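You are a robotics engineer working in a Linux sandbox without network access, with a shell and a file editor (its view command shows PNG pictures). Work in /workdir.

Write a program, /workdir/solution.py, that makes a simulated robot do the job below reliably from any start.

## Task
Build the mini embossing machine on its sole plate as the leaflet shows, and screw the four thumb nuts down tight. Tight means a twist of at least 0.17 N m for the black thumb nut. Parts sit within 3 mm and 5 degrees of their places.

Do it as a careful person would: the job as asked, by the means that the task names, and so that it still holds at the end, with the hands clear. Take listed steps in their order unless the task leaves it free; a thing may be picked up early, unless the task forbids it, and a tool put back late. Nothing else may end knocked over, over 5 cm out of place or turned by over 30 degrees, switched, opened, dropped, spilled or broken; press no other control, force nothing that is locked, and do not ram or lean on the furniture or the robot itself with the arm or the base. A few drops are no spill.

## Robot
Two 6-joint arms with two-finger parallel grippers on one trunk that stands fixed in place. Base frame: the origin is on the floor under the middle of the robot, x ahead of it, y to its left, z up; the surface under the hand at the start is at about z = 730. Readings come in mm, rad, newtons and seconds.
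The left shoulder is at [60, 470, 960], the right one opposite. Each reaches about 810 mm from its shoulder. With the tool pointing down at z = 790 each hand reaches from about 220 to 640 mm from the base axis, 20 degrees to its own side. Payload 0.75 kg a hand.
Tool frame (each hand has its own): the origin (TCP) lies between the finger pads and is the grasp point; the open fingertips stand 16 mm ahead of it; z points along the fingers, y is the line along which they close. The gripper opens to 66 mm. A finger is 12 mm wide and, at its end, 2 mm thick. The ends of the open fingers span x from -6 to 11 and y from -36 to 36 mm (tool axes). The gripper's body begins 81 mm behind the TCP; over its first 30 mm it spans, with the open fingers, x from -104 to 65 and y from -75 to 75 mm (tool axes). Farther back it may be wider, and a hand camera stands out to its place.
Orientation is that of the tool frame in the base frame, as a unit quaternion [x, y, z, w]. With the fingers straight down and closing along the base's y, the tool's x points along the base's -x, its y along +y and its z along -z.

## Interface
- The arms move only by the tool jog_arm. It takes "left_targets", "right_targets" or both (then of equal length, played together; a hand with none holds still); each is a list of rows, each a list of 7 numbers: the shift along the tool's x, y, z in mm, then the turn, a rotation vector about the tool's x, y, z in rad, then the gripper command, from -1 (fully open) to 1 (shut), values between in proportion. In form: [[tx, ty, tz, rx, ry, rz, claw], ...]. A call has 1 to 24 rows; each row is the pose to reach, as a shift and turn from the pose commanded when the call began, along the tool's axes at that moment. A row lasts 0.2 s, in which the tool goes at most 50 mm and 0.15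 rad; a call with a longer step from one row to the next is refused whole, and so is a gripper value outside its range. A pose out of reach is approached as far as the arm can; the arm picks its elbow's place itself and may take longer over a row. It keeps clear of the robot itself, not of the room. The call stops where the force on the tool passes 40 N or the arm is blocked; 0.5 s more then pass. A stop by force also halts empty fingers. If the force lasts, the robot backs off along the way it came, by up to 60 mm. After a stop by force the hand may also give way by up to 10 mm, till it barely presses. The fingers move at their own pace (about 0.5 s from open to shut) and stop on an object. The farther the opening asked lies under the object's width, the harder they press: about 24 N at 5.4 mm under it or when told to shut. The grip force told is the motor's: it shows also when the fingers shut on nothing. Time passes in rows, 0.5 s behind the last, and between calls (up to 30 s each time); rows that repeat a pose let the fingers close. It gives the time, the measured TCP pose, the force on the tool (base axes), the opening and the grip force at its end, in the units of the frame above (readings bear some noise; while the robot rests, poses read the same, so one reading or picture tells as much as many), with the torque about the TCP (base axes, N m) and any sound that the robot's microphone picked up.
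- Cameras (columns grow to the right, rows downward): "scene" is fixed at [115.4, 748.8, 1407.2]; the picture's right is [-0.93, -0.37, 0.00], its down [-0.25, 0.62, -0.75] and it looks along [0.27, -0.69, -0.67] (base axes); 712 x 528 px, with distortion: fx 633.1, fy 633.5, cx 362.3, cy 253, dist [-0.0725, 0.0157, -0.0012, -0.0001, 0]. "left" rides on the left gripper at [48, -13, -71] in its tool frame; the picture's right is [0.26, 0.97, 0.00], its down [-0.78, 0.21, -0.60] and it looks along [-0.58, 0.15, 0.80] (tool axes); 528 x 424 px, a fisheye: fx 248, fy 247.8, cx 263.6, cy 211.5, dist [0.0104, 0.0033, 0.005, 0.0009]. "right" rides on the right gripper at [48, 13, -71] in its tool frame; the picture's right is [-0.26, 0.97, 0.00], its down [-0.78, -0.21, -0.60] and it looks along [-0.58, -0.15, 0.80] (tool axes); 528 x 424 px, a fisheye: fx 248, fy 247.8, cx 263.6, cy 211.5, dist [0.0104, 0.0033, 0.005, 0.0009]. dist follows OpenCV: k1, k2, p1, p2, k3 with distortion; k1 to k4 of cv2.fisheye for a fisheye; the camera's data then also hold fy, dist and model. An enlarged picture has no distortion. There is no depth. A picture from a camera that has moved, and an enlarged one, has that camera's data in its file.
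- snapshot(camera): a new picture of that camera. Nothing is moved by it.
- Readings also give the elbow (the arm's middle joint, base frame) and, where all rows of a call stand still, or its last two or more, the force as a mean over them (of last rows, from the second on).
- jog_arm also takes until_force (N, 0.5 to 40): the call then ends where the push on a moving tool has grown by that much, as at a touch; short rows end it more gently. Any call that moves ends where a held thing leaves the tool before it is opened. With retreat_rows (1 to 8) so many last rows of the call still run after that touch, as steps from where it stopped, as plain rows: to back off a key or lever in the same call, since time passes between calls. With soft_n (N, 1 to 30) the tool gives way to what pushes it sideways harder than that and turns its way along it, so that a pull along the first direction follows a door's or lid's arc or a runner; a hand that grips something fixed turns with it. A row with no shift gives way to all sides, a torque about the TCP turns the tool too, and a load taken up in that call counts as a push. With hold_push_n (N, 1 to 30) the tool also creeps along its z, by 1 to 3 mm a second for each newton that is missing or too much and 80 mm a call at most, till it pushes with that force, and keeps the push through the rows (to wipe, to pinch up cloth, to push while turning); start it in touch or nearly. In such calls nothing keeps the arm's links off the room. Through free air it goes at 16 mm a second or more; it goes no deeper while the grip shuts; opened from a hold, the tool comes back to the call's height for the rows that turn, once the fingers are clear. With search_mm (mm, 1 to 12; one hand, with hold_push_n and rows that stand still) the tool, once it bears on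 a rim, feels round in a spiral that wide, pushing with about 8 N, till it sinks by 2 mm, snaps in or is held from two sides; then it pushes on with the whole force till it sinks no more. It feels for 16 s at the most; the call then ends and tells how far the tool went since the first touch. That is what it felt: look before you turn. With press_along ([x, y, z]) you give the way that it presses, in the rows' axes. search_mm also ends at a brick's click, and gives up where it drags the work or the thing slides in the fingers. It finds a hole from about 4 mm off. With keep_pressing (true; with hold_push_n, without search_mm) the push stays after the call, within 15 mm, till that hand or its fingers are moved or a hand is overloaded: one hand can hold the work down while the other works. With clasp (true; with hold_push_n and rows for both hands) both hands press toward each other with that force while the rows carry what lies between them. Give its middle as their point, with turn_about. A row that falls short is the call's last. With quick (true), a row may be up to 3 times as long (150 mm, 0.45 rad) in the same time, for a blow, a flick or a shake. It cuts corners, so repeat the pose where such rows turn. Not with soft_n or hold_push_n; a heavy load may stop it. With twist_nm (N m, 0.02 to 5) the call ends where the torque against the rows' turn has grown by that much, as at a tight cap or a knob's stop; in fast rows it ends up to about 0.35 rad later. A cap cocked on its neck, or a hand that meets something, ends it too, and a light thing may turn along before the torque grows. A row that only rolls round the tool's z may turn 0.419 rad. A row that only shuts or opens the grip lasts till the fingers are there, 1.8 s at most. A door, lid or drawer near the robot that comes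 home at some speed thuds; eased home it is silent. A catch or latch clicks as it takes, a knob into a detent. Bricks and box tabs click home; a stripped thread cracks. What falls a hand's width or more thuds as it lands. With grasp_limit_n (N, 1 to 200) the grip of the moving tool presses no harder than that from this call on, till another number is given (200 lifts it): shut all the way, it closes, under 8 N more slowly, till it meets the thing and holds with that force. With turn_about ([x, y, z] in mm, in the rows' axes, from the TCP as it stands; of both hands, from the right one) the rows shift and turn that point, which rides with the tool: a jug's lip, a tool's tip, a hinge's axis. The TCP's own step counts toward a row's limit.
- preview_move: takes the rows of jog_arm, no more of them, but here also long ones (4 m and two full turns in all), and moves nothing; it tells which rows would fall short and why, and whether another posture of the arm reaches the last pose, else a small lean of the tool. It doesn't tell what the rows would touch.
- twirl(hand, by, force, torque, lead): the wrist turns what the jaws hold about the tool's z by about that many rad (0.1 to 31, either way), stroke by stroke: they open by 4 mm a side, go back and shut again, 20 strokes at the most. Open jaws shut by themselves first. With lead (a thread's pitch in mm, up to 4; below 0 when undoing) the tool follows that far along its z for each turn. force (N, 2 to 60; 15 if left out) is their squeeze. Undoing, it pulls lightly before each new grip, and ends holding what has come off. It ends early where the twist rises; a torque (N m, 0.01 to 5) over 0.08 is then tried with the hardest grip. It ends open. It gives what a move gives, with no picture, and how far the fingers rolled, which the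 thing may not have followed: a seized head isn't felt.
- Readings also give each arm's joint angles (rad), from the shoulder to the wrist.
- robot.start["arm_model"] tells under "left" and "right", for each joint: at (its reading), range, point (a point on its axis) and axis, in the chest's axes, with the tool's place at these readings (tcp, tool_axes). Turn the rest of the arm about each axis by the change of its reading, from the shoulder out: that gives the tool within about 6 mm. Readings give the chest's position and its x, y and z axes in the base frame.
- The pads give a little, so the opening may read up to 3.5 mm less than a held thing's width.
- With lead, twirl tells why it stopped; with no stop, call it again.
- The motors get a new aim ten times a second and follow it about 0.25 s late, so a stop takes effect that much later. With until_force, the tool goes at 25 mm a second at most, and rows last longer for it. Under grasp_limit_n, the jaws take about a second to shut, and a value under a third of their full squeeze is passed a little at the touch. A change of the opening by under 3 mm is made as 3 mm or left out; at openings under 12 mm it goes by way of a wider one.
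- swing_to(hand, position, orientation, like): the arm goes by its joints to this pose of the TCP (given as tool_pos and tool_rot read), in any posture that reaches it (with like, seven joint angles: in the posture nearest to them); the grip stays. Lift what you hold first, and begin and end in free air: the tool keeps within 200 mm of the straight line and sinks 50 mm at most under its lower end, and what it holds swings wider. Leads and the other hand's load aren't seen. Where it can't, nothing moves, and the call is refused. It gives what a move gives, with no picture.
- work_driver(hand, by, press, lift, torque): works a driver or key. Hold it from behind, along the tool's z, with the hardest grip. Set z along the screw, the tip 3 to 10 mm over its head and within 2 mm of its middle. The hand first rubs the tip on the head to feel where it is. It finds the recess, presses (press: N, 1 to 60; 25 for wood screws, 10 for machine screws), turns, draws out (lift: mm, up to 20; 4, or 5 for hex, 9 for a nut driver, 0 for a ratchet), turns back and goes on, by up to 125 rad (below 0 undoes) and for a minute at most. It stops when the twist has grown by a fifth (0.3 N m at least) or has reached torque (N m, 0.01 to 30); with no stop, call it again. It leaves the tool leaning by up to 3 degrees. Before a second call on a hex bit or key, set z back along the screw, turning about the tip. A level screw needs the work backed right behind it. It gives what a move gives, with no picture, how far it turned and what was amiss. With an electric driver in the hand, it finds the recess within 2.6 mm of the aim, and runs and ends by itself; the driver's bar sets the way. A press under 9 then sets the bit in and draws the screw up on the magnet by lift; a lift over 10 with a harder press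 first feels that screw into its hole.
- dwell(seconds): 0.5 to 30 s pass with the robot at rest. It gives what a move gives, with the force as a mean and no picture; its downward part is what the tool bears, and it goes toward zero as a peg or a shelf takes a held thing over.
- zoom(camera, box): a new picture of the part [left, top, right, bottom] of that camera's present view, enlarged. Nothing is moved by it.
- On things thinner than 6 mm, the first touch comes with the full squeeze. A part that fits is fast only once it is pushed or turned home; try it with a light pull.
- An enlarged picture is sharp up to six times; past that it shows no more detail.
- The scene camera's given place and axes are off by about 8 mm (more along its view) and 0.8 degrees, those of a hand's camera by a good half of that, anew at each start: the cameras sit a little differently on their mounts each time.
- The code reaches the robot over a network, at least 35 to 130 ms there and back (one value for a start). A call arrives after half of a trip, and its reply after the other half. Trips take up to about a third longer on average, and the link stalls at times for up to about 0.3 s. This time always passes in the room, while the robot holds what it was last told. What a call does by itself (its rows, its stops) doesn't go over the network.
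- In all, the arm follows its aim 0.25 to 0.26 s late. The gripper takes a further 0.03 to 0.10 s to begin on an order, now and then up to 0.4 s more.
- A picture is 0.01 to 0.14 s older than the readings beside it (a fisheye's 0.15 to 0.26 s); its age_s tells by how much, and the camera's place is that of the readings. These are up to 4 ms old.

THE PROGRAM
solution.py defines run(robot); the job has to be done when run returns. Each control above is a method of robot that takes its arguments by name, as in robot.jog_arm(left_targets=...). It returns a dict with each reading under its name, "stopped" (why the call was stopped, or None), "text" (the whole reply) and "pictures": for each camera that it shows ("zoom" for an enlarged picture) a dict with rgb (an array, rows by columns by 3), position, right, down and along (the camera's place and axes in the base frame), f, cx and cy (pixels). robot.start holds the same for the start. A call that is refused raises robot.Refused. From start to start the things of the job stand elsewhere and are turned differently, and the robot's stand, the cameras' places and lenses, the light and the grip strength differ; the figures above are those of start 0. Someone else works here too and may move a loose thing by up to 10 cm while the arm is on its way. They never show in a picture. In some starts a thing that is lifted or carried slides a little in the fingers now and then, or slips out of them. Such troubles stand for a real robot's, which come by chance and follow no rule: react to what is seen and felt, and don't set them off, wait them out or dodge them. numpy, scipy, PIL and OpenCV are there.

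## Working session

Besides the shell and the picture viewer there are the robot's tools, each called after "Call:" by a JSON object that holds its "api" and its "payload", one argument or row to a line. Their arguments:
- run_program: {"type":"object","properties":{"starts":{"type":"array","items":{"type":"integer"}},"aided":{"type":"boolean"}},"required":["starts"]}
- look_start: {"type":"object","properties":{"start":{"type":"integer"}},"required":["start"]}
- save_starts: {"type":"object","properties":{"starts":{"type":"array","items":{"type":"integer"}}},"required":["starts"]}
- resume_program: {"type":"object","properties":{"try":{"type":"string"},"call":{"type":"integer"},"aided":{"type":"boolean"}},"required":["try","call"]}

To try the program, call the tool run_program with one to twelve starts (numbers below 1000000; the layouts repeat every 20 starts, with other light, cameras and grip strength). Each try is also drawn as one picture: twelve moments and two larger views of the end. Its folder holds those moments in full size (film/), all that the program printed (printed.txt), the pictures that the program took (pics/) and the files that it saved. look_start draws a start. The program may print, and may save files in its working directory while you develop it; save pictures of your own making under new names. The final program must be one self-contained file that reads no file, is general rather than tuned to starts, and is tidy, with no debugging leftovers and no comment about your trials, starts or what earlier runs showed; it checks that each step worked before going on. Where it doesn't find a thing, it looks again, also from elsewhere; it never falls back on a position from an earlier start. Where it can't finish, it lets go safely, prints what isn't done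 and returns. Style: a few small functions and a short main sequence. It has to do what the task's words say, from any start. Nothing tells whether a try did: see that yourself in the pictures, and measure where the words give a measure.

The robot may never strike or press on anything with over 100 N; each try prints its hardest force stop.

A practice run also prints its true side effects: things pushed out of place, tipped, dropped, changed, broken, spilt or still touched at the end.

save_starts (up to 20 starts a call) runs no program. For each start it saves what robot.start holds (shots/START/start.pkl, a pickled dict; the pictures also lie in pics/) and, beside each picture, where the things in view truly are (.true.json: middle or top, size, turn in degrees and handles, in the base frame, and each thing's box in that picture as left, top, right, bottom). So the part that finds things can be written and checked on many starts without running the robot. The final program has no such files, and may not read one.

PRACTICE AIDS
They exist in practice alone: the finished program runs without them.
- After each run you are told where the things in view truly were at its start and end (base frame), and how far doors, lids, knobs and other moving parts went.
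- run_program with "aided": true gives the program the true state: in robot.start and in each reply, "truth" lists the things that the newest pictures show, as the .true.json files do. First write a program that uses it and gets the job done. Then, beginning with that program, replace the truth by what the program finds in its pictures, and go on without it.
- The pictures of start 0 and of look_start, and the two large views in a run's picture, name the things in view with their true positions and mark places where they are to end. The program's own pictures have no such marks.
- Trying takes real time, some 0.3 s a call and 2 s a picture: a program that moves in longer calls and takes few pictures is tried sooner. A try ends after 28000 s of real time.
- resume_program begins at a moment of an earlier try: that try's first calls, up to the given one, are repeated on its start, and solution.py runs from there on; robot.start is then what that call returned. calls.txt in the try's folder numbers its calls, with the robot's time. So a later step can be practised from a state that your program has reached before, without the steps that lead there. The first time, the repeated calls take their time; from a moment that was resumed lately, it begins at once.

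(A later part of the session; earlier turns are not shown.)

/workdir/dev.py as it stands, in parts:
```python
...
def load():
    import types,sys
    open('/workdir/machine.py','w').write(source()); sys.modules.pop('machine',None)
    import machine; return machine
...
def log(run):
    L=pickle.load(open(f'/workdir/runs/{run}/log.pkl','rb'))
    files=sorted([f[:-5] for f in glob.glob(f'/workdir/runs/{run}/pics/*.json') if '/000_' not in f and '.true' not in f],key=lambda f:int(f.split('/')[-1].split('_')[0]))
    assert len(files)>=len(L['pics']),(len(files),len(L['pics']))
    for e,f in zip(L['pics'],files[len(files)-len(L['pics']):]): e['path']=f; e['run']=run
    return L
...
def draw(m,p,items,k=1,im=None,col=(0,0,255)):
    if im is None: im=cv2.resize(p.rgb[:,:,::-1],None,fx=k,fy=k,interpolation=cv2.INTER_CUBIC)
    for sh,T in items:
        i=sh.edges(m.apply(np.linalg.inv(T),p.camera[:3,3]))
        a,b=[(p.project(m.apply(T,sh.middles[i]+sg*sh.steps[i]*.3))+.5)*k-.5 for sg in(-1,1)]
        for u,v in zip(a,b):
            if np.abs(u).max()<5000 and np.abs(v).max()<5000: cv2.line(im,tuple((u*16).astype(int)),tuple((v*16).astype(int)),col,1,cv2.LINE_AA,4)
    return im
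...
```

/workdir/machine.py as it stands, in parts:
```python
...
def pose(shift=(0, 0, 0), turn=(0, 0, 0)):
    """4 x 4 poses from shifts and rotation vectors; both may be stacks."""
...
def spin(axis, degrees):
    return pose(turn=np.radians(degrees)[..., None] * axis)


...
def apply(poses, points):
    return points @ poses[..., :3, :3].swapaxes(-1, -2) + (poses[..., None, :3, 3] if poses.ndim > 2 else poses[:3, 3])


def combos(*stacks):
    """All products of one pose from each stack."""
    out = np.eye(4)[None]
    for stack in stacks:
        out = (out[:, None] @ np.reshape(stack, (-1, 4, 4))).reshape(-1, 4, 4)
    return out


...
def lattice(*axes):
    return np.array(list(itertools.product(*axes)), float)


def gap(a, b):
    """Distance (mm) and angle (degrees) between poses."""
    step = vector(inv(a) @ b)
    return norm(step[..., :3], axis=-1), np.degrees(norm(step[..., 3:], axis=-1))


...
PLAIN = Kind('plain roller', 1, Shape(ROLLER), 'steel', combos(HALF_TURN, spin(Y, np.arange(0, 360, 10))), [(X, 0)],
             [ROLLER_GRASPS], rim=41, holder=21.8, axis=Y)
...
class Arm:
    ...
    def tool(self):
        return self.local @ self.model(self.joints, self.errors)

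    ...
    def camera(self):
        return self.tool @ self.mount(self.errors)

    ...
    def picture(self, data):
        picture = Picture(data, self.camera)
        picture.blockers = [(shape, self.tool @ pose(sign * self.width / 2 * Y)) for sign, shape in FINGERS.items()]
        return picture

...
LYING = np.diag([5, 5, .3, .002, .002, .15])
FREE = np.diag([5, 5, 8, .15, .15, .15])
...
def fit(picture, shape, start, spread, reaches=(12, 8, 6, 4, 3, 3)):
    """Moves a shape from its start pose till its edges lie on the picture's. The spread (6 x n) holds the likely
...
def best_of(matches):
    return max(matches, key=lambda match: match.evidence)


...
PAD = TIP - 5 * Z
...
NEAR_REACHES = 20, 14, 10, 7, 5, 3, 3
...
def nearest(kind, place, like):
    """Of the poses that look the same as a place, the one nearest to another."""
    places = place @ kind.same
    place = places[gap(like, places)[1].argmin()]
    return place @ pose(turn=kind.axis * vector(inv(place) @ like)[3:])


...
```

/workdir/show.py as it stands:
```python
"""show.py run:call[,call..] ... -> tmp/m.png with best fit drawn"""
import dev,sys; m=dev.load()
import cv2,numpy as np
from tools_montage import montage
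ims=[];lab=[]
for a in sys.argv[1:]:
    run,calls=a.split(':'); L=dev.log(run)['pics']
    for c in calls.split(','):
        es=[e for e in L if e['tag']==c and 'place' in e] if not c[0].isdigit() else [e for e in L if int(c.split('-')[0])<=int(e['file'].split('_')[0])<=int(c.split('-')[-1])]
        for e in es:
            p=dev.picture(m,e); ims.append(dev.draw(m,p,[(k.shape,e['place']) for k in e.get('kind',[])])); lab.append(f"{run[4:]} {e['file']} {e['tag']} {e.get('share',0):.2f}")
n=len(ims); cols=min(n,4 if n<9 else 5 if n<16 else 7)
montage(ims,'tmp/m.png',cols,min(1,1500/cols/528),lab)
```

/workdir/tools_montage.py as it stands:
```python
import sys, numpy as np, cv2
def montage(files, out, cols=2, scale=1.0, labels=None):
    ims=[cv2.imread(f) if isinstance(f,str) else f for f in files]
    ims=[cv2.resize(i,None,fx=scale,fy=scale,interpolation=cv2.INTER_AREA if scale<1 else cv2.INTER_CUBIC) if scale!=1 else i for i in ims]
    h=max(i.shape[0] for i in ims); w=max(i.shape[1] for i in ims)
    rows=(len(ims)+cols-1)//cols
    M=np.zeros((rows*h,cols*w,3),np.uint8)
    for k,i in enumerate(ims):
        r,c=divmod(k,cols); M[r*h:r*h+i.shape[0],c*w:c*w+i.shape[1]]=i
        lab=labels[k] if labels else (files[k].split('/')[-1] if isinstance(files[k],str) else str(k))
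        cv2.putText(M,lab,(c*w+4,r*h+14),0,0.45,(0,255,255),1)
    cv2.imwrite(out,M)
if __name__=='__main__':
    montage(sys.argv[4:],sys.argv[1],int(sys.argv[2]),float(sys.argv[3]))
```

```bash
cd /workdir; r(){ awk -F'[][ ]' -v a=$2 -v b=$3 '$2>=a && $2<=b' runs/$1/log.txt | cut -c1-190; echo; }; r 028_start87 126 146; r 028_start87 298 348;
```

```text
[126 t=150]    jog r 5 tip [-144.6  -37.4   56.3] lean 4 w 19.0 F [2.8 4.6 3. ] M [-0.3   0.17 -0.05] 
[128 t=150]  held [ 7.   1.4 -0.1 -0.  -0.3  9. ] share 0.48
[128 t=150] PUT (array([-135.,   -0.,    7.]), 'lean', 14, 'stop')
[129 t=154]    jog r 6 tip [-146.8    4.2  146.1] lean 13 w 19.0 F [ -8.5 -13.   -2.5] M [-0.35  0.12 -0.01] 
[130 t=156]    jog r 4 tip [-142.     6.8   64.5] lean 14 w 19.0 F [1.3 2.8 4.4] M [-0.34  0.13  0.02] 
[132 t=156]  held [ 3.9  0.8  0.1 -0.1 -0.4  3.1] share 0.59
[132 t=156] PUT (array([  0., -46.,  80.]), 'lean', 90, 'seat')
[133 t=162]    jog r 20 tip [  1.  -52.7 217.1] lean 91 w 19.0 F [2.  0.8 2.5] M [ 0.19 -0.13  0.29] 
[134 t=164]    jog r 4 tip [  2.  -50.2 134.5] lean 90 w 19.0 F [-9.5 -6.1  6.8] M [-0.36  0.07 -0.12] 
[136 t=164]  held [ 0.4  0.7 -0.2  0.1  0.2 -0.1] share 0.74
[137 t=165]    jog r 2 tip [ -0.5 -49.7 128.8] lean 90 w 19.0 F [-5.8 -1.2  6.2] M [-0.25  0.09 -0.28] 
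[138 t=166]    jog r 2 tip [  0.4 -52.  124.8] lean 90 w 19.0 F [-9.9 -4.3  5. ] M [ 0.05  0.   -0.09] 
[139 t=167]    jog r 2 tip [  0.8 -52.1 123.6] lean 90 w 19.0 F [-11.4  -6.3   7.2] M [ 0.04  0.04 -0.07] 
[140 t=168]    jog r 4 tip [  2.2 -51.6 119.8] lean 91 w 19.0 F [-8.7 -5.   9.6] M [-0.28  0.19 -0.05] 
[140 t=168]  lower False [ 1.5  0.5 29.9]
[141 t=190]    jog r 2 tip [  7.7 -59.3  76.5] lean 91 w 19.0 F [ 2.3  3.5 -1.4] M [-0.13  0.03 -0.09] stopped in row 2 (right hand): it sank and bears again, or is held from two sides; the 
[141 t=190]  FELT ['the right tool went since the first touch: [5.9, -7.7, -43.6]']
[142 t=190]  held [-0.2  0.7 -0.1  0.2  0.6 12.9] share 0.57
[142 t=190]  insert False [  7.3  -6.4 -13.4   0.3  -2.8  14.4]
[143 t=192]    jog r 6 tip [  1.3 -54.8 126.3] lean 90 w 19.0 F [ 11.2   5.4 -10.7] M [ 0.31 -0.05  0.11] 
[144 t=192]  held [ 8.   1.5  0.3 -0.2 -0.7  3.5] share 0.98
[144 t=192] PUT (array([-154.,  -45.,   38.]), 'lean', 57, 'stop')
[145 t=198]    jog r 16 tip [-150.5  -58.9  184.2] lean 57 w 19.0 F [ 8.1  8.9 -6.9] M [0.32 0.01 0.15] 
[146 t=200]    jog r 4 tip [-148.2  -58.2  100. ] lean 57 w 19.0 F [0.  1.  5.8] M [-0.37  0.1  -0.01] 

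[298 t=387]    jog l 2 tip [-113.   333.1   28.7] lean 38 w 64.0 F [10.5 -3.9 -7.3] M [0.03 0.31 0.01] 
[299 t=388]    jog l 2 tip [-111.8  332.8   28.3] lean 37 w 64.0 F [ 0.1 -0.1 -6. ] M [ 0.14  0.32 -0.08] 
[300 t=390]    jog l 1 tip [-111.2  332.4   28.9] lean 37 w 55.0 F [-0.4  1.1 -0.7] M [ 0.07  0.28 -0.05] 
[301 t=391]    jog l 6 tip [-110.9  332.3   76.3] lean 37 w 55.0 F [ 6.7 -2.7 -8.1] M [-0.14 -0.42  0.02] 
[302 t=391]  held [-0.3 -0.1  0.7 -0.2  0.1  0.2] share 0.78
[302 t=391] PUT (array([41.,  0., 16.]), 'lean', 37, 'seat')
[303 t=396]    jog l 17 tip [ 41.9  18.4 160. ] lean 36 w 55.0 F [-18.5  11.9  -0.4] M [ 0.27  0.21 -0.26] 
[304 t=397]    jog l 2 tip [ 42.9  16.9 142.3] lean 36 w 55.0 F [ 28.5 -16.9  -1.2] M [ 0.24  0.24 -0.21] 
[306 t=397]  held [ 0.2  0.8  0.6  1.  -0.2 -0.1] share 0.78
[307 t=399]    jog l 8 tip [40.6 15.6 51.3] lean 38 w 55.0 F [ 2.9 -1.6  4.4] M [ 0.2   0.28 -0.25] 
[308 t=400]    jog l 2 tip [41.9 16.8 47.4] lean 38 w 55.0 F [-2.6  1.7  4.2] M [ 0.17  0.23 -0.19] 
[309 t=401]    jog l 2 tip [41.9 17.3 46.4] lean 38 w 55.0 F [-7.2  4.2  0.9] M [-0.08 -0.13  0.14] 
[310 t=402]    jog l 2 tip [41.  16.6 47.2] lean 38 w 55.0 F [-22.3  13.4   2.1] M [-0.07 -0.3   0.24] 
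[311 t=403]    jog l 2 tip [41.3 15.6 48.1] lean 38 w 55.0 F [ 4.8 -2.6 -0.6] M [ 0.15  0.23 -0.21] 
[312 t=404]    jog l 2 tip [41.6 14.3 46.5] lean 39 w 55.0 F [-11.2   7.7   5.9] M [ 0.2   0.24 -0.25] 
[313 t=405]    jog l 2 tip [42.3 14.1 46.4] lean 38 w 55.0 F [-18.7  10.2   7.2] M [-0.2  -0.31  0.22] 
[313 t=405]  lower True [ 1.  -2.   3.3]
[314 t=419]    jog l 2 tip [40.6 21.2 40.5] lean 39 w 55.0 F [-22.4  12.6   1.1] M [-0.09 -0.25  0.28] stopped in row 2 (left hand): it sank and bears again, or is held from two sides; the c
[314 t=419]  FELT ['the left tool went since the first touch: [-0.7, 6.9, -6.4]']
[315 t=419]  held [-0.  -1.9  1.5 -3.7  0.2  0.3] share 0.84
[315 t=419]  insert False [-1.3  2.7 -0.8 -4.8  0.2 -1.7]
[316 t=422]    jog l 11 tip [ 39.5  17.5 136.5] lean 38 w 55.0 F [ 0.2  0.6 -8.3] M [-0.21 -0.25  0.24] 
[317 t=422]  held [ 0.   0.1  0.1  0.2 -0.1 -0. ] share 0.83
[317 t=422] PUT (array([41.,  0., 18.]), 'lean', 35, 'seat')
[318 t=423]    jog l 2 tip [ 40.   17.6 164.6] lean 35 w 55.0 F [-24.9  17.2  -3.6] M [-0.24 -0.23  0.23] 
[319 t=424]    jog l 2 tip [ 42.8  15.7 149.7] lean 35 w 55.0 F [-13.9   9.1   0.3] M [ 0.06 -0.18  0.03] 
[321 t=424]  held [ 0.  -0.  -0.  -0.1 -0.  -0. ] share 0.81
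[322 t=427]    jog l 9 tip [40.9 16.  50.8] lean 35 w 55.0 F [-18.7  12.4   2. ] M [-0.04 -0.33  0.18] 
[323 t=428]    jog l 2 tip [41.1 15.5 48.9] lean 35 w 55.0 F [-12.3   8.9   2.5] M [ 0.01  0.15 -0.08] 
[324 t=429]    jog l 2 tip [42.3 16.8 48.4] lean 34 w 55.0 F [10.9 -6.6 -4.3] M [ 0.01  0.16 -0.05] 
[325 t=430]    jog l 2 tip [42.2 15.6 49.2] lean 34 w 55.0 F [ 24.8 -15.2  -4.4] M [ 0.21  0.27 -0.25] 
[326 t=431]    jog l 2 tip [42.2 15.7 49.2] lean 34 w 55.0 F [ 23.7 -15.2  -4.5] M [ 0.23  0.24 -0.24] 
[327 t=432]    jog l 2 tip [42.  16.  47.4] lean 34 w 55.0 F [ 24.9 -16.2  -5. ] M [ 0.1   0.32 -0.18] 
[328 t=433]    jog l 2 tip [42.4 16.3 45.9] lean 34 w 55.0 F [14.9 -8.7  1.8] M [ 0.27  0.3  -0.21] 
[329 t=434]    jog l 2 tip [41.4 16.7 45.8] lean 34 w 55.0 F [-14.2   7.8  -0.6] M [-0.03 -0.32  0.21] 
[329 t=434]  lower True [0.1 0.4 1.1]
[330 t=445]    jog l 2 tip [54.8 16.5 49.9] lean 36 w 55.0 F [-15.7   9.9   1.5] M [-0.06 -0.27  0.22] stopped in row 2 (left hand): the force on the tool passed its limit at 40 N (the readi
[330 t=445]  FELT ['the left tool went since the first touch: [9.2, 4.1, 3.2]']
[331 t=445]  held [-0.1  1.1 -0.1  2.2  0.1 -0.2] share 0.82
[331 t=445]  insert False [14.   0.7  5.5  0.8 -1.7 -1.1]
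[332 t=448]    jog l 10 tip [ 37.1  19.1 139.8] lean 34 w 55.0 F [-5.2  2.6 -8.2] M [-0.22 -0.25  0.2 ] 
[333 t=448]  held [ 0.1 -0.2  0.2 -0.5 -0.2 -0. ] share 0.82
[333 t=448] PUT (array([41.,  0., 18.]), 'lean', 36, 'seat')
[334 t=449]    jog l 2 tip [ 43.8  15.7 154.4] lean 37 w 55.0 F [-7.2  4.2 -6.4] M [ 0.05 -0.12  0.03] 
[336 t=449]  held [-0.   0.  -0.1  0.   0.   0. ] share 0.81
[337 t=452]    jog l 9 tip [41.3 13.3 58.6] lean 36 w 55.0 F [-21.9  15.3   3. ] M [ 0.06  0.32 -0.21] 
[338 t=453]    jog l 2 tip [44.2 12.8 56.9] lean 37 w 55.0 F [ 7.1 -4.   3.3] M [ 0.23  0.23 -0.23] 
[339 t=454]    jog l 2 tip [41.8 15.5 48. ] lean 36 w 55.0 F [10.6 -5.1  1.5] M [ 0.1   0.33 -0.2 ] 
[340 t=455]    jog l 2 tip [42.  15.9 49.8] lean 36 w 55.0 F [-24.1  14.6   2.4] M [-0.09 -0.28  0.22] 
[341 t=456]    jog l 2 tip [42.1 15.8 49.9] lean 36 w 55.0 F [-15.3   9.4   3. ] M [ 0.09 -0.07  0.04] 
[342 t=457]    jog l 2 tip [41.8 15.6 48.2] lean 36 w 55.0 F [-24.4  14.5   2.4] M [-0.05 -0.24  0.16] 
[343 t=458]    jog l 2 tip [41.4 16.3 43.3] lean 36 w 55.0 F [-2.   1.1  3.5] M [ 0.2   0.23 -0.28] 
[343 t=458]  lower True [ 0.1  0.2 -0.8]
[344 t=464]    jog l 2 tip [38.8 17.8 36. ] lean 39 w 55.0 F [-20.1  11.5   1.7] M [-0.15 -0.25  0.24] stopped in row 2 (left hand): it sank and bears again, or is held from two sides; the c
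[344 t=464]  FELT ['the left tool went since the first touch: [-3.2, 2.0, -7.5]']
[345 t=464]  held [-0.1  1.3 -0.5  2.9  0.1 -0.1] share 0.82
[345 t=464]  insert True [-2.3  1.8 -7.8  0.2 -0.   0.5]
[346 t=465]    jog l 1 tip [41.1 18.2 36.5] lean 39 w 61.8 F [11.4 -6.8  0.2] M [ 0.    0.36 -0.26] 
[347 t=467]    jog l 9 tip [38.6 42.1 94.3] lean 38 w 62.0 F [-2.5  1.4 -7.6] M [-0.14 -0.25  0.24] 
[348 t=468]    jog l 1 tip [38.9 41.7 96.6] lean 38 w 66.0 F [ 2.5 -1.4 -7.8] M [-0.15 -0.22  0.22] 
```

```bash
cd /workdir; r(){ awk -F'[][ ]' -v a=$2 -v b=$3 '$2>=a && $2<=b' runs/$1/log.txt | cut -c1-170; echo; }; r 028_start80 222 256; grep -c 'FELT' runs/028*/log.txt; grep -h 'passed its limit' runs/028_start{80,96,82,98}/log.txt | cut -c1-150
```

```text
[222 t=302]    jog l 2 tip [-57.9   1.7  33.5] lean 10 w 57.1 F [ 11.3 -19.6  -4.6] M [0.17 0.18 0.07] 
[223 t=304]    jog l 2 tip [-58.3   2.1  33.9] lean 10 w 57.1 F [ 3.2 -7.5 -5.2] M [-0.01  0.11  0.07] 
[224 t=305]    jog l 3 tip [-56.3  -0.9  32.1] lean 10 w 57.1 F [-5.5  5.6  8.8] M [ 0.31  0.12 -0.03] 
[224 t=305]  lower False [ 0.2 -1.3  6.4]
[225 t=322]    jog l 2 tip [-57.7   1.4  22.5] lean 11 w 57.5 F [ 2.4 -3.2 11.4] M [ 0.39  0.1  -0.09] 
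[225 t=322]  FELT ['the left tool went since the first touch: [-1.5, 2.1, -3.6]']
[226 t=322]  held [ 0.7  0.2  3.2 -0.9 -2.1 -0.3] share 0.91
[226 t=322]  insert True [ 1.5 -0.4  0.4  1.1 -0.6 -0.1]
[227 t=324]    jog l 1 tip [-61.3   4.   16.1] lean 11 w 64.0 F [ 3.6 -8.4  6. ] M [ 0.12  0.01 -0.08] 
[228 t=325]    jog l 5 tip [-69.8   7.9  36.6] lean 9 w 64.5 F [-1.5 -0.7 -6.4] M [-0.33 -0.2  -0.13] 
[229 t=326]    jog l 1 tip [-69.8   7.9  37.1] lean 9 w 64.0 F [-1.9 -1.8 -6.1] M [-0.34 -0.16 -0.16] 
[232 t=329]    jog l 6 tip [-50.    1.9 152.3] lean 24 w 63.6 F [-9.9 23.  -2.7] M [-0.29 -0.03 -0.11] 
[235 t=334]    jog l 22 tip [-43.1  11.  151.9] lean 14 w 63.6 F [ 14.2 -16.7   1.4] M [ 0.25  0.12 -0.1 ] 
[236 t=336]    jog l 7 tip [-32.3   4.8 155.5] lean 24 w 63.6 F [-7.5  6.4  0.6] M [-0.11 -0.3   0.07] 
[238 t=336]  inspect [ 1.4  2.8  7.1 14.7 -1.2 -4. ] share 0.78
[238 t=336] SAY Trying again: the feed bed does not sit in its place.
[238 t=336] [checkpoint : call 238, t=336]
[238 t=336] PICK feed bed [-42.   1.  32.] share 0.78 tilt 15 ('left', 'lean', 20, 'w', 58.0, 'open', 66.0, 'cost', 2.5, 'seat', 'skew', 0)
[239 t=339]    jog l 8 tip [-62.    8.9 149.2] lean 20 w 63.6 F [  8.9 -12.4  -1.4] M [0.05 0.1  0.05] 
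[240 t=341]    jog l 4 tip [-61.    8.2  91.7] lean 20 w 63.6 F [ 3.3 -2.   4.9] M [0.22 0.21 0.03] 
[242 t=341]  confirm [ 0.3 -3.4 -1.  -4.6  0.  -1.3] share 0.71
[243 t=342]    jog l 3 tip [-61.7   9.   63.6] lean 17 w 63.6 F [-8.2 14.9  2.4] M [-0.32 -0.08 -0.03] 
[244 t=343]    jog l 2 tip [-62.4   7.8  64.3] lean 18 w 63.6 F [ 3.5 -3.2 -3.6] M [0.29 0.18 0.1 ] 
[245 t=346]    jog l 7 tip [-56.9   4.7  30.9] lean 18 w 63.6 F [-6.8 10.2  3.8] M [0.26 0.2  0.05] 
[246 t=347]    jog l 1 tip [-56.7   3.9  31.3] lean 18 w 57.1 F [-6.9  8.6  4.5] M [-0.14  0.08  0.04] 
[247 t=350]    jog l 11 tip [-57.7   6.7 131.5] lean 17 w 57.1 F [-0.8  1.4 -8.4] M [-0.23 -0.18  0.  ] 
[248 t=350]  held [-0.5 -0.5  0.   0.1  0.4 -0. ] share 0.61
[248 t=350] PUT (array([-41.,   0.,  10.]), 'lean', 15, 'seat')
[249 t=352]    jog l 3 tip [-56.3   0.6 153.9] lean 15 w 57.1 F [-8.7 19.9 -2.8] M [-0.35 -0.02 -0.07] 
[250 t=353]    jog l 2 tip [-55.2  -1.2 140.3] lean 15 w 57.1 F [ 1.8 -3.9  4.4] M [0.26 0.22 0.09] 
[252 t=353]  held [ 0.   0.   0.  -0.  -0.1 -0. ] share 0.61
[253 t=356]    jog l 9 tip [-55.8  -1.4  41.6] lean 15 w 57.1 F [-0.8  0.7  2.8] M [ 0.23 -0.01 -0.01] 
[254 t=357]    jog l 2 tip [-55.9  -1.8  39. ] lean 15 w 57.1 F [ 2.  -3.8  4.5] M [0.3  0.09 0.02] 
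[255 t=358]    jog l 2 tip [-57.2   1.2  34.4] lean 15 w 57.1 F [-5.9 11.3  2.3] M [-0.2  -0.16 -0.15] 
[256 t=359]    jog l 2 tip [-55.4  -1.8  37.3] lean 15 w 57.1 F [-3.9  6.  -5.5] M [-0.28 -0.11 -0.03] 

runs/028_start80/log.txt:7
runs/028_start82/log.txt:7
runs/028_start84/log.txt:3
runs/028_start85/log.txt:3
runs/028_start87/log.txt:8
runs/028_start90/log.txt:3
runs/028_start91/log.txt:3
runs/028_start94/log.txt:1
runs/028_start96/log.txt:10
runs/028_start98/log.txt:6
[314 t=448]    jog l 2 tip [42.4 -0.9 38. ] lean 15 w 55.0 F [-2.3  3.2  2.1] M [-0.23 -0.35  0.1 ] stopped in row 2 (left hand): the force on the too
[356 t=465]    jog l 2 tip [42.9  0.9 37.5] lean 48 w 55.0 F [19.3 -9.  -0.2] M [ 0.28  0.08 -0.14] stopped in row 2 (left hand): the force on the too
[280 t=406]    jog l 2 tip [40.8  4.8 41. ] lean 47 w 55.2 F [-13.7   6.2   0.8] M [-0.13 -0.16  0.06] stopped in row 2 (left hand): the force on the 
[368 t=522]    jog r 2 tip [40.1 -4.2 38.4] lean 39 w 55.1 F [-11.3  -6.3  -1.2] M [ 0.15 -0.02 -0.05] stopped in row 2 (right hand): the force on the
```

```bash
cd /workdir; for f in runs/028*/log.txt; do echo -n "${f:9:7}: "; awk '/PICK/{k=$4; printf " | %s", k} /PUT/{if(k=="feed"&&/seat/){s=$0; sub(/.*array\(\[/,"",s); sub(/\]\).*/,"",s); n=split(s,a,","); printf " z%d", a[3]}} /lower False/{printf " L"} /FELT/{printf " f"} /insert False/{printf " X"} /insert True/{printf " ok"}' $f; echo; done; python3 show.py 028_start87:124-144 >/dev/null
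```

```text
start80:  | teal ok | teal L f ok | plain ok | feed z10 L f ok | feed z10 L f ok | feed | feed z13 f ok | cream ok | cream L f ok | roller ok | orange | orange ok | orange L f ok | hood L f ok | thumb ok | thumb ok | thumb ok | thumb ok
start82:  | teal ok | teal | teal L f ok | plain ok | feed z10 L f ok | feed z16 f X | feed z18 f ok | cream L f ok | cream | cream L f ok | roller ok | orange ok | orange | orange L f ok | hood ok | thumb ok | thumb | thumb ok | thumb ok | thumb ok
start84:  | teal ok | teal ok | plain ok | feed | feed z10 L f ok | feed | feed | feed z16 f ok | cream ok | cream | cream L f ok | roller ok | orange ok | orange ok | hood ok | thumb | thumb ok | thumb ok | thumb ok | thumb ok
start85:  | teal | teal ok | teal L f ok | plain ok | feed z10 ok | feed z13 f ok | cream ok | cream ok | roller ok | orange L f ok | orange ok | hood ok | thumb | thumb ok | thumb ok | thumb ok | thumb ok
start87:  | teal L f X | teal ok | teal ok | plain | plain ok | feed z10 L f ok | feed z16 f X z18 f X z18 f ok | cream L f ok | cream | cream | cream L f ok | roller L f ok | orange ok | orange ok | hood ok | thumb X | thumb X ok | thumb | thumb | thumb | thumb | thumb | thumb ok | thumb | thumb ok | thumb | thumb | thumb ok | thumb | thumb | thumb ok | thumb
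start90:  | teal ok | teal L f ok | plain | plain ok | feed z10 ok | feed z18 f ok | cream ok | cream ok | roller L f ok | orange ok | orange ok | hood ok | thumb ok | thumb ok | thumb ok | thumb ok
start91:  | teal ok | teal ok | plain | plain ok | feed z10 ok | feed z16 f ok | cream ok | cream | cream ok | roller ok | orange L f ok | orange L f ok | hood ok | thumb ok | thumb ok | thumb ok | thumb ok
start94:  | teal ok | teal ok | plain | plain ok | feed z10 ok | feed | feed z18 f ok | cream ok | cream ok | roller ok | orange ok | orange ok | hood ok | thumb ok | thumb ok | thumb ok | thumb ok
start96:  | teal L f ok | teal ok | plain ok | feed z10 ok | feed | feed z16 f X z16 f ok | cream L f ok | cream L f X ok | roller L f ok | orange L f ok | orange L f X | orange | orange | orange L f ok | hood L f ok | thumb ok | thumb | thumb X ok | thumb ok | thumb ok
start98:  | teal L f ok | teal L f ok | plain ok | feed z10 L f X z10 L f X z20 f X | feed z10 ok | feed | feed z16 f ok | cream ok | cream | cream ok | roller ok | orange ok | orange | orange | orange | orange ok | hood ok | thumb ok | thumb ok | thumb ok | thumb ok
```

View /workdir/tmp/m.png

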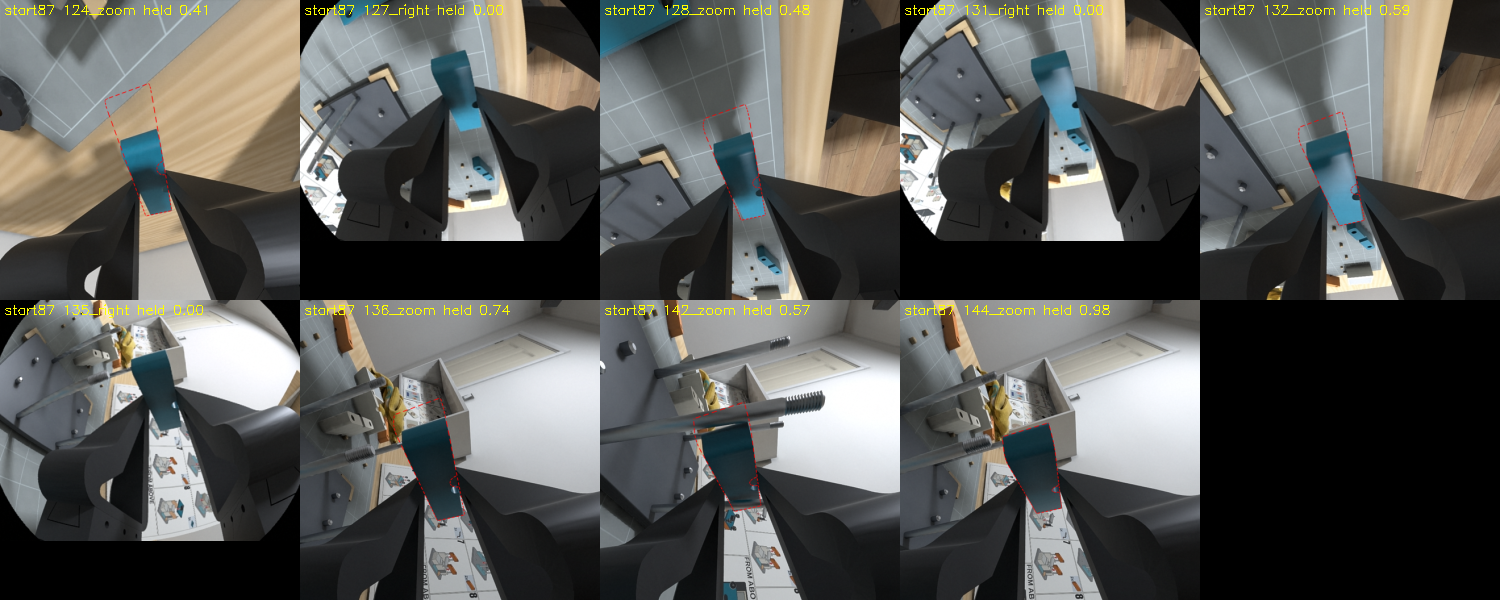

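```bash
cd /workdir; cat > t40.py <<'EOF'
"""wide in-hand search on logged held pictures"""
import dev,sys,glob,time; m=dev.load()
from machine import *
import numpy as np,cv2
from tools_montage import montage
ims=[];lab=[];sh={}
for run in [r.split('/')[-1] for p in sys.argv[1:] for r in sorted(glob.glob('runs/'+p))]:
    for e in dev.log(run)['pics']:
        if e['tag']!='held' or 'place' not in e or not e['kind']: continue
        k=e['kind'][0]; sh.setdefault(k.name,[]).append(e['share'])
        if e['share']>.8: continue
        p=dev.picture(m,e); tool=e['tool']; axes=np.kron(np.eye(2),tool[:3,:3]); held=inv(tool)@e['place']
        base=fit(p,k.shape,e['place'],axes*[4,.7,4,.03,.15,.03],NEAR_REACHES)
        slips=combos(pose(lattice((-8,0,8),(0,),(0,6))),pose(PAD),spin(Y,np.arange(-45,46,15)),pose(-PAD),held)
        b=best_of(fit(p,k.shape,tool@g,axes*[4,.7,4,.03,.15,.03],NEAR_REACHES) for g in slips)
        d,a=gap(nearest(k,b.place,base.place),base.place); d=norm(apply(b.place,k.shape.middle)-apply(base.place,k.shape.middle))
        if d>2 or a>4:
            print(run,e['file'],k.name[:6],f'{base.share:.2f}>{b.share:.2f} ev {base.evidence:.0f}>{b.evidence:.0f} d{d:.1f} a{a:.0f}')
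            if b.evidence>base.evidence+3:
                im=dev.draw(m,p,[(k.shape,base.place)]); ims.append(dev.draw(m,p,[(k.shape,b.place)],im=im,col=(0,255,0))); lab.append(f"{run[9:]} {e['file'][:-5]} {base.share:.2f}>{b.share:.2f}")
for k,v in sh.items(): print(k,len(v),np.percentile(v,[0,5,25,50,75]))
if ims: montage(ims[:24],'tmp/m.png',6,1500/6/528,lab[:24])
EOF
export OPENBLAS_NUM_THREADS=1; timeout 570 python3 t40.py '028*' | tail -60
```

```text
028_start82 470_zoom orange 0.57>0.98 ev 35>117 d12.2 a0
028_start82 475_zoom orange 0.61>0.98 ev 42>119 d7.9 a1
028_start87 124_zoom teal b 0.42>0.95 ev 7>73 d18.0 a13
028_start87 128_zoom teal b 0.49>0.95 ev 18>83 d12.8 a8
028_start87 132_zoom teal b 0.57>0.99 ev 31>89 d9.2 a5
028_start87 136_zoom teal b 0.75>0.98 ev 59>86 d8.5 a5
028_start87 142_zoom teal b 0.59>0.86 ev 29>63 d8.3 a3
028_start87 243_zoom plain  0.77>0.78 ev 104>116 d2.1 a2
028_start87 1041_zoom thumb  0.49>0.64 ev 10>23 d3.5 a9
028_start87 1045_zoom thumb  0.53>0.64 ev 19>22 d0.9 a14
028_start91 365_zoom cream  0.46>0.76 ev 18>134 d9.1 a5
028_start91 369_zoom cream  0.59>0.96 ev 62>210 d4.8 a3
028_start98 236_zoom feed b 0.43>0.67 ev 11>107 d2.4 a3
028_start98 238_zoom feed b 0.59>0.71 ev 60>146 d6.6 a21
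teal bearing block 56 [0.41 0.59 0.84 0.86 0.88]
plain roller 22 [0.66 0.7  0.74 0.76 0.77]
feed bed 96 [0.56 0.61 0.76 0.81 0.84]
cream bearing block 60 [0.49 0.68 0.75 0.78 0.83]
roller with crank 23 [0.64 0.68 0.71 0.73 0.77]
orange bearing block 62 [0.55 0.8  0.87 0.89 0.91]
hood 23 [0.88 0.89 0.9  0.91 0.92]
thumb nut 113 [0.54 0.59 0.73 0.81 0.84]
```

View /workdir/tmp/m.png

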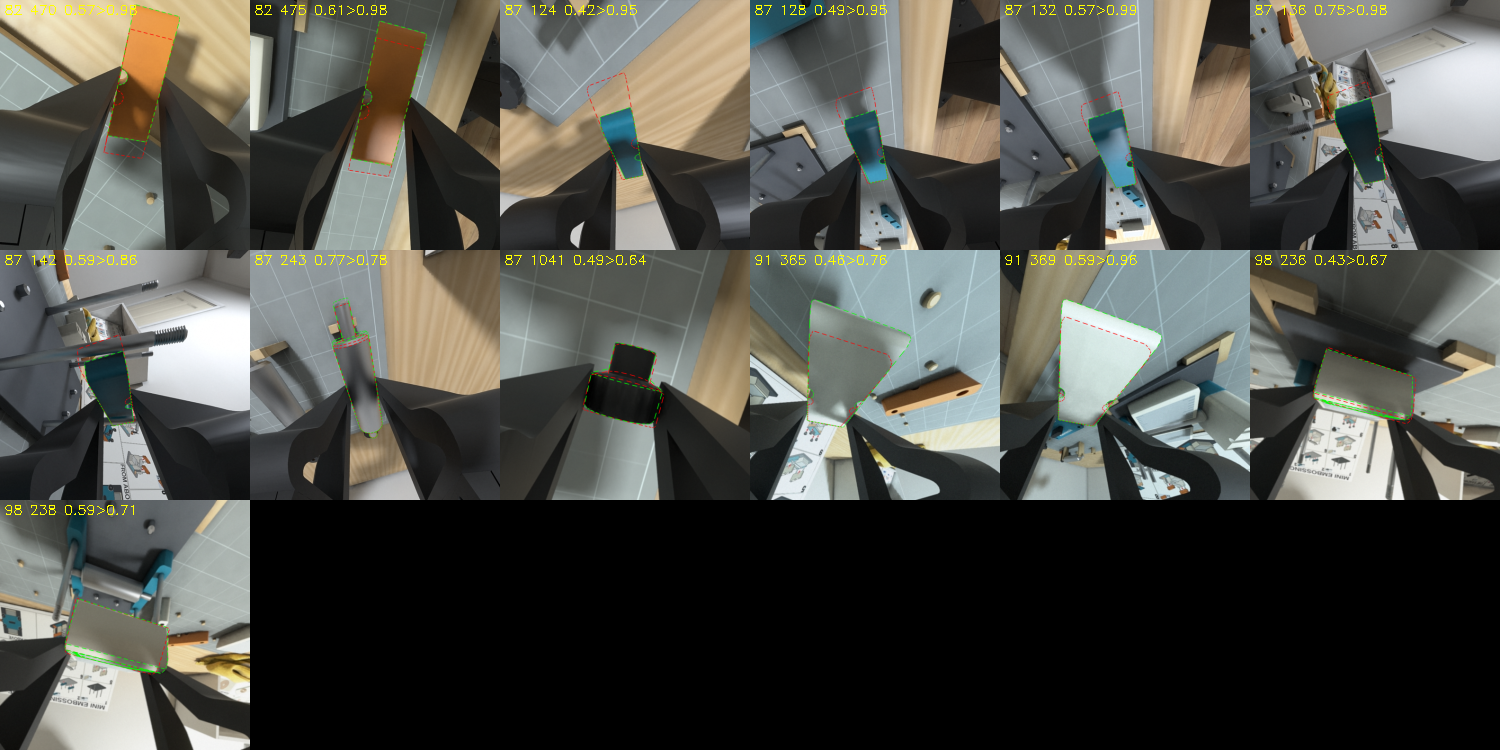

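```bash
cd /workdir; cat > t41.py <<'EOF'
import dev,sys,glob,time; m=dev.load()
from machine import *
import numpy as np,cv2
from tools_montage import montage
ims=[];lab=[]
for run in [r.split('/')[-1] for p in sys.argv[1:] for r in sorted(glob.glob('runs/'+p))]:
    for e in dev.log(run)['pics']:
        if e['tag'] not in('scan','') or 'place' not in e or e['kind']!=[PLAIN] or norm(e['place'][:2,3]-(91,-250))>30: continue
        p=dev.picture(m,e)
        t=[fit(p,PLAIN.shape,pose((91,-250,h))@spin(Z,0),LYING,(12,8,6,4,3,3)) for h in (21.8,)][0]
        tilt=fit(p,PLAIN.shape,t.place,FREE,(8,6,4,3,3))
        print(run,e['file'],e['place'][:3,3],f"{e['share']:.2f} ev {e['evidence']:.0f} | true start {t.place[:3,3]} {t.share:.2f} {t.evidence:.0f} | free {tilt.place[:3,3]} {tilt.place[:3,1]} {tilt.share:.2f} {tilt.evidence:.0f} cam",p.camera[:3,3].round())
        if e['place'][2,3]<15:
            im=dev.draw(m,p,[(PLAIN.shape,e['place'])]); ims.append(dev.draw(m,p,[(PLAIN.shape,t.place)],im=im,col=(0,255,0))); lab.append(f"{run[9:]} {e['file'][:-5]}")
montage(ims[:6],'tmp/m.png',3,1500/3/528,lab[:6])
EOF
export OPENBLAS_NUM_THREADS=1; timeout 570 python3 t41.py '028*' | tail -40
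```

```text
028_start80 087_zoom [  90.96 -249.16   21.65] 0.67 ev 81 | true start [  90.95 -249.13   21.65] 0.67 81 | free [  91.66 -252.22   16.61] [ 0.    1.   -0.03] 0.73 97 cam [  61. -112.  265.]
028_start80 101_zoom [  92.23 -250.48   21.74] 0.74 ev 118 | true start [  92.23 -250.48   21.74] 0.74 118 | free [  92.96 -249.02   18.06] [-0.01  1.    0.03] 0.78 131 cam [  49. -329.  270.]
028_start82 090_zoom [  90.16 -249.63   21.76] 0.71 ev 74 | true start [  90.16 -249.63   21.76] 0.71 75 | free [  90.45 -251.23   19.1 ] [ 0.    1.   -0.02] 0.74 79 cam [  58. -110.  266.]
028_start84 085_zoom [  90.9  -249.65   21.7 ] 0.65 ev 75 | true start [  90.9  -249.65   21.7 ] 0.65 74 | free [  91.98 -253.64   15.15] [ 0.01  1.   -0.04] 0.73 98 cam [  61. -111.  267.]
028_start84 099_zoom [  93.04 -251.44   21.8 ] 0.66 ev 93 | true start [  92.08 -251.63   21.82] 0.67 98 | free [  93.07 -249.8    16.98] [-0.03  1.    0.06] 0.71 108 cam [  52. -330.  267.]
028_start85 091_zoom [  92.11 -257.45   10.95] 0.65 ev 78 | true start [  90.59 -249.46   21.63] 0.73 101 | free [  91.05 -251.69   17.95] [ 0.    1.   -0.02] 0.78 114 cam [  60. -111.  264.]
028_start85 109_zoom [  91.9  -251.41   21.8 ] 0.69 ev 107 | true start [  91.   -251.61   21.88] 0.68 103 | free [  92.2  -249.42   16.12] [-0.02  1.    0.09] 0.76 128 cam [  50. -331.  269.]
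028_start87 082_zoom [  91.35 -250.57   21.83] 0.61 ev 66 | true start [  89.87 -250.04   21.69] 0.68 88 | free [  90.5  -252.49   17.72] [ 0.01  1.   -0.02] 0.74 107 cam [  58. -110.  268.]
028_start87 098_zoom [  94.31 -248.62    4.86] 0.67 ev 97 | true start [  90.9  -251.39   21.86] 0.65 91 | free [  91.98 -249.31   16.16] [-0.02  1.    0.08] 0.72 112 cam [  51. -329.  267.]
028_start87 228_zoom [  93.19 -252.45   10.93] 0.61 ev 61 | true start [  90.87 -250.85   21.77] 0.61 59 | free [  90.92 -250.9    21.48] [-0.02  1.   -0.02] 0.60 58 cam [  41. -270.  264.]
028_start87 231_zoom [  90.32 -250.77   21.62] 0.81 ev 113 | true start [  90.32 -250.77   21.62] 0.81 113 | free [  90.18 -250.97   18.84] [-0.    1.   -0.04] 0.85 123 cam [ 109. -220.  267.]
028_start90 098_zoom [  91.94 -250.33   21.82] 0.57 ev 53 | true start [  90.4  -249.82   21.74] 0.68 90 | free [  90.97 -252.19   17.96] [ 0.01  1.   -0.03] 0.73 102 cam [  59. -110.  267.]
028_start90 111_zoom [  94.29 -248.54    4.86] 0.68 ev 101 | true start [  91.   -250.77   21.7 ] 0.67 97 | free [  92.31 -249.14   15.94] [-0.02  1.    0.09] 0.75 122 cam [  51. -331.  268.]
028_start90 184_zoom [  90.34 -250.42   21.73] 0.86 ev 131 | true start [  90.34 -250.42   21.73] 0.86 131 | free [  90.21 -250.52   20.08] [-0.    1.   -0.03] 0.88 134 cam [ 110. -220.  269.]
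028_start91 088_zoom [  92.   -257.97   10.97] 0.67 ev 80 | true start [  90.53 -249.87   21.66] 0.69 87 | free [  91.35 -252.6    16.36] [ 0.01  1.   -0.06] 0.76 105 cam [  59. -110.  266.]
028_start91 099_zoom [  91.73 -250.38   21.7 ] 0.64 ev 87 | true start [  91.72 -250.37   21.7 ] 0.64 87 | free [  92.76 -248.96   16.62] [-0.03  1.    0.08] 0.70 103 cam [  51. -328.  269.]
028_start94 126_zoom [  94.16 -248.5     4.86] 0.69 ev 103 | true start [  91.08 -250.82   21.72] 0.69 103 | free [  92.45 -248.98   15.54] [-0.02  1.    0.1 ] 0.78 135 cam [  54. -332.  269.]
028_start94 315_zoom [  91.76 -250.47   21.75] 0.85 ev 130 | true start [  91.76 -250.47   21.74] 0.85 129 | free [  91.74 -250.45   21.37] [0. 1. 0.] 0.85 128 cam [  93. -250.  266.]
028_start96 101_zoom [  91.79 -251.49   21.81] 0.67 ev 98 | true start [  90.77 -251.27   21.71] 0.65 92 | free [  91.99 -249.38   16.07] [-0.03  1.    0.08] 0.72 115 cam [  51. -334.  266.]
028_start98 102_zoom [  90.26 -249.97   21.8 ] 0.62 ev 66 | true start [  89.74 -250.22   21.65] 0.73 101 | free [  90.06 -251.77   19.08] [ 0.    1.   -0.01] 0.76 110 cam [  59. -110.  268.]
028_start98 111_zoom [  92.07 -251.38   21.76] 0.73 ev 119 | true start [  92.07 -251.38   21.76] 0.73 119 | free [  92.86 -249.62   17.5 ] [-0.01  1.    0.03] 0.80 141 cam [  54. -330.  270.]
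```

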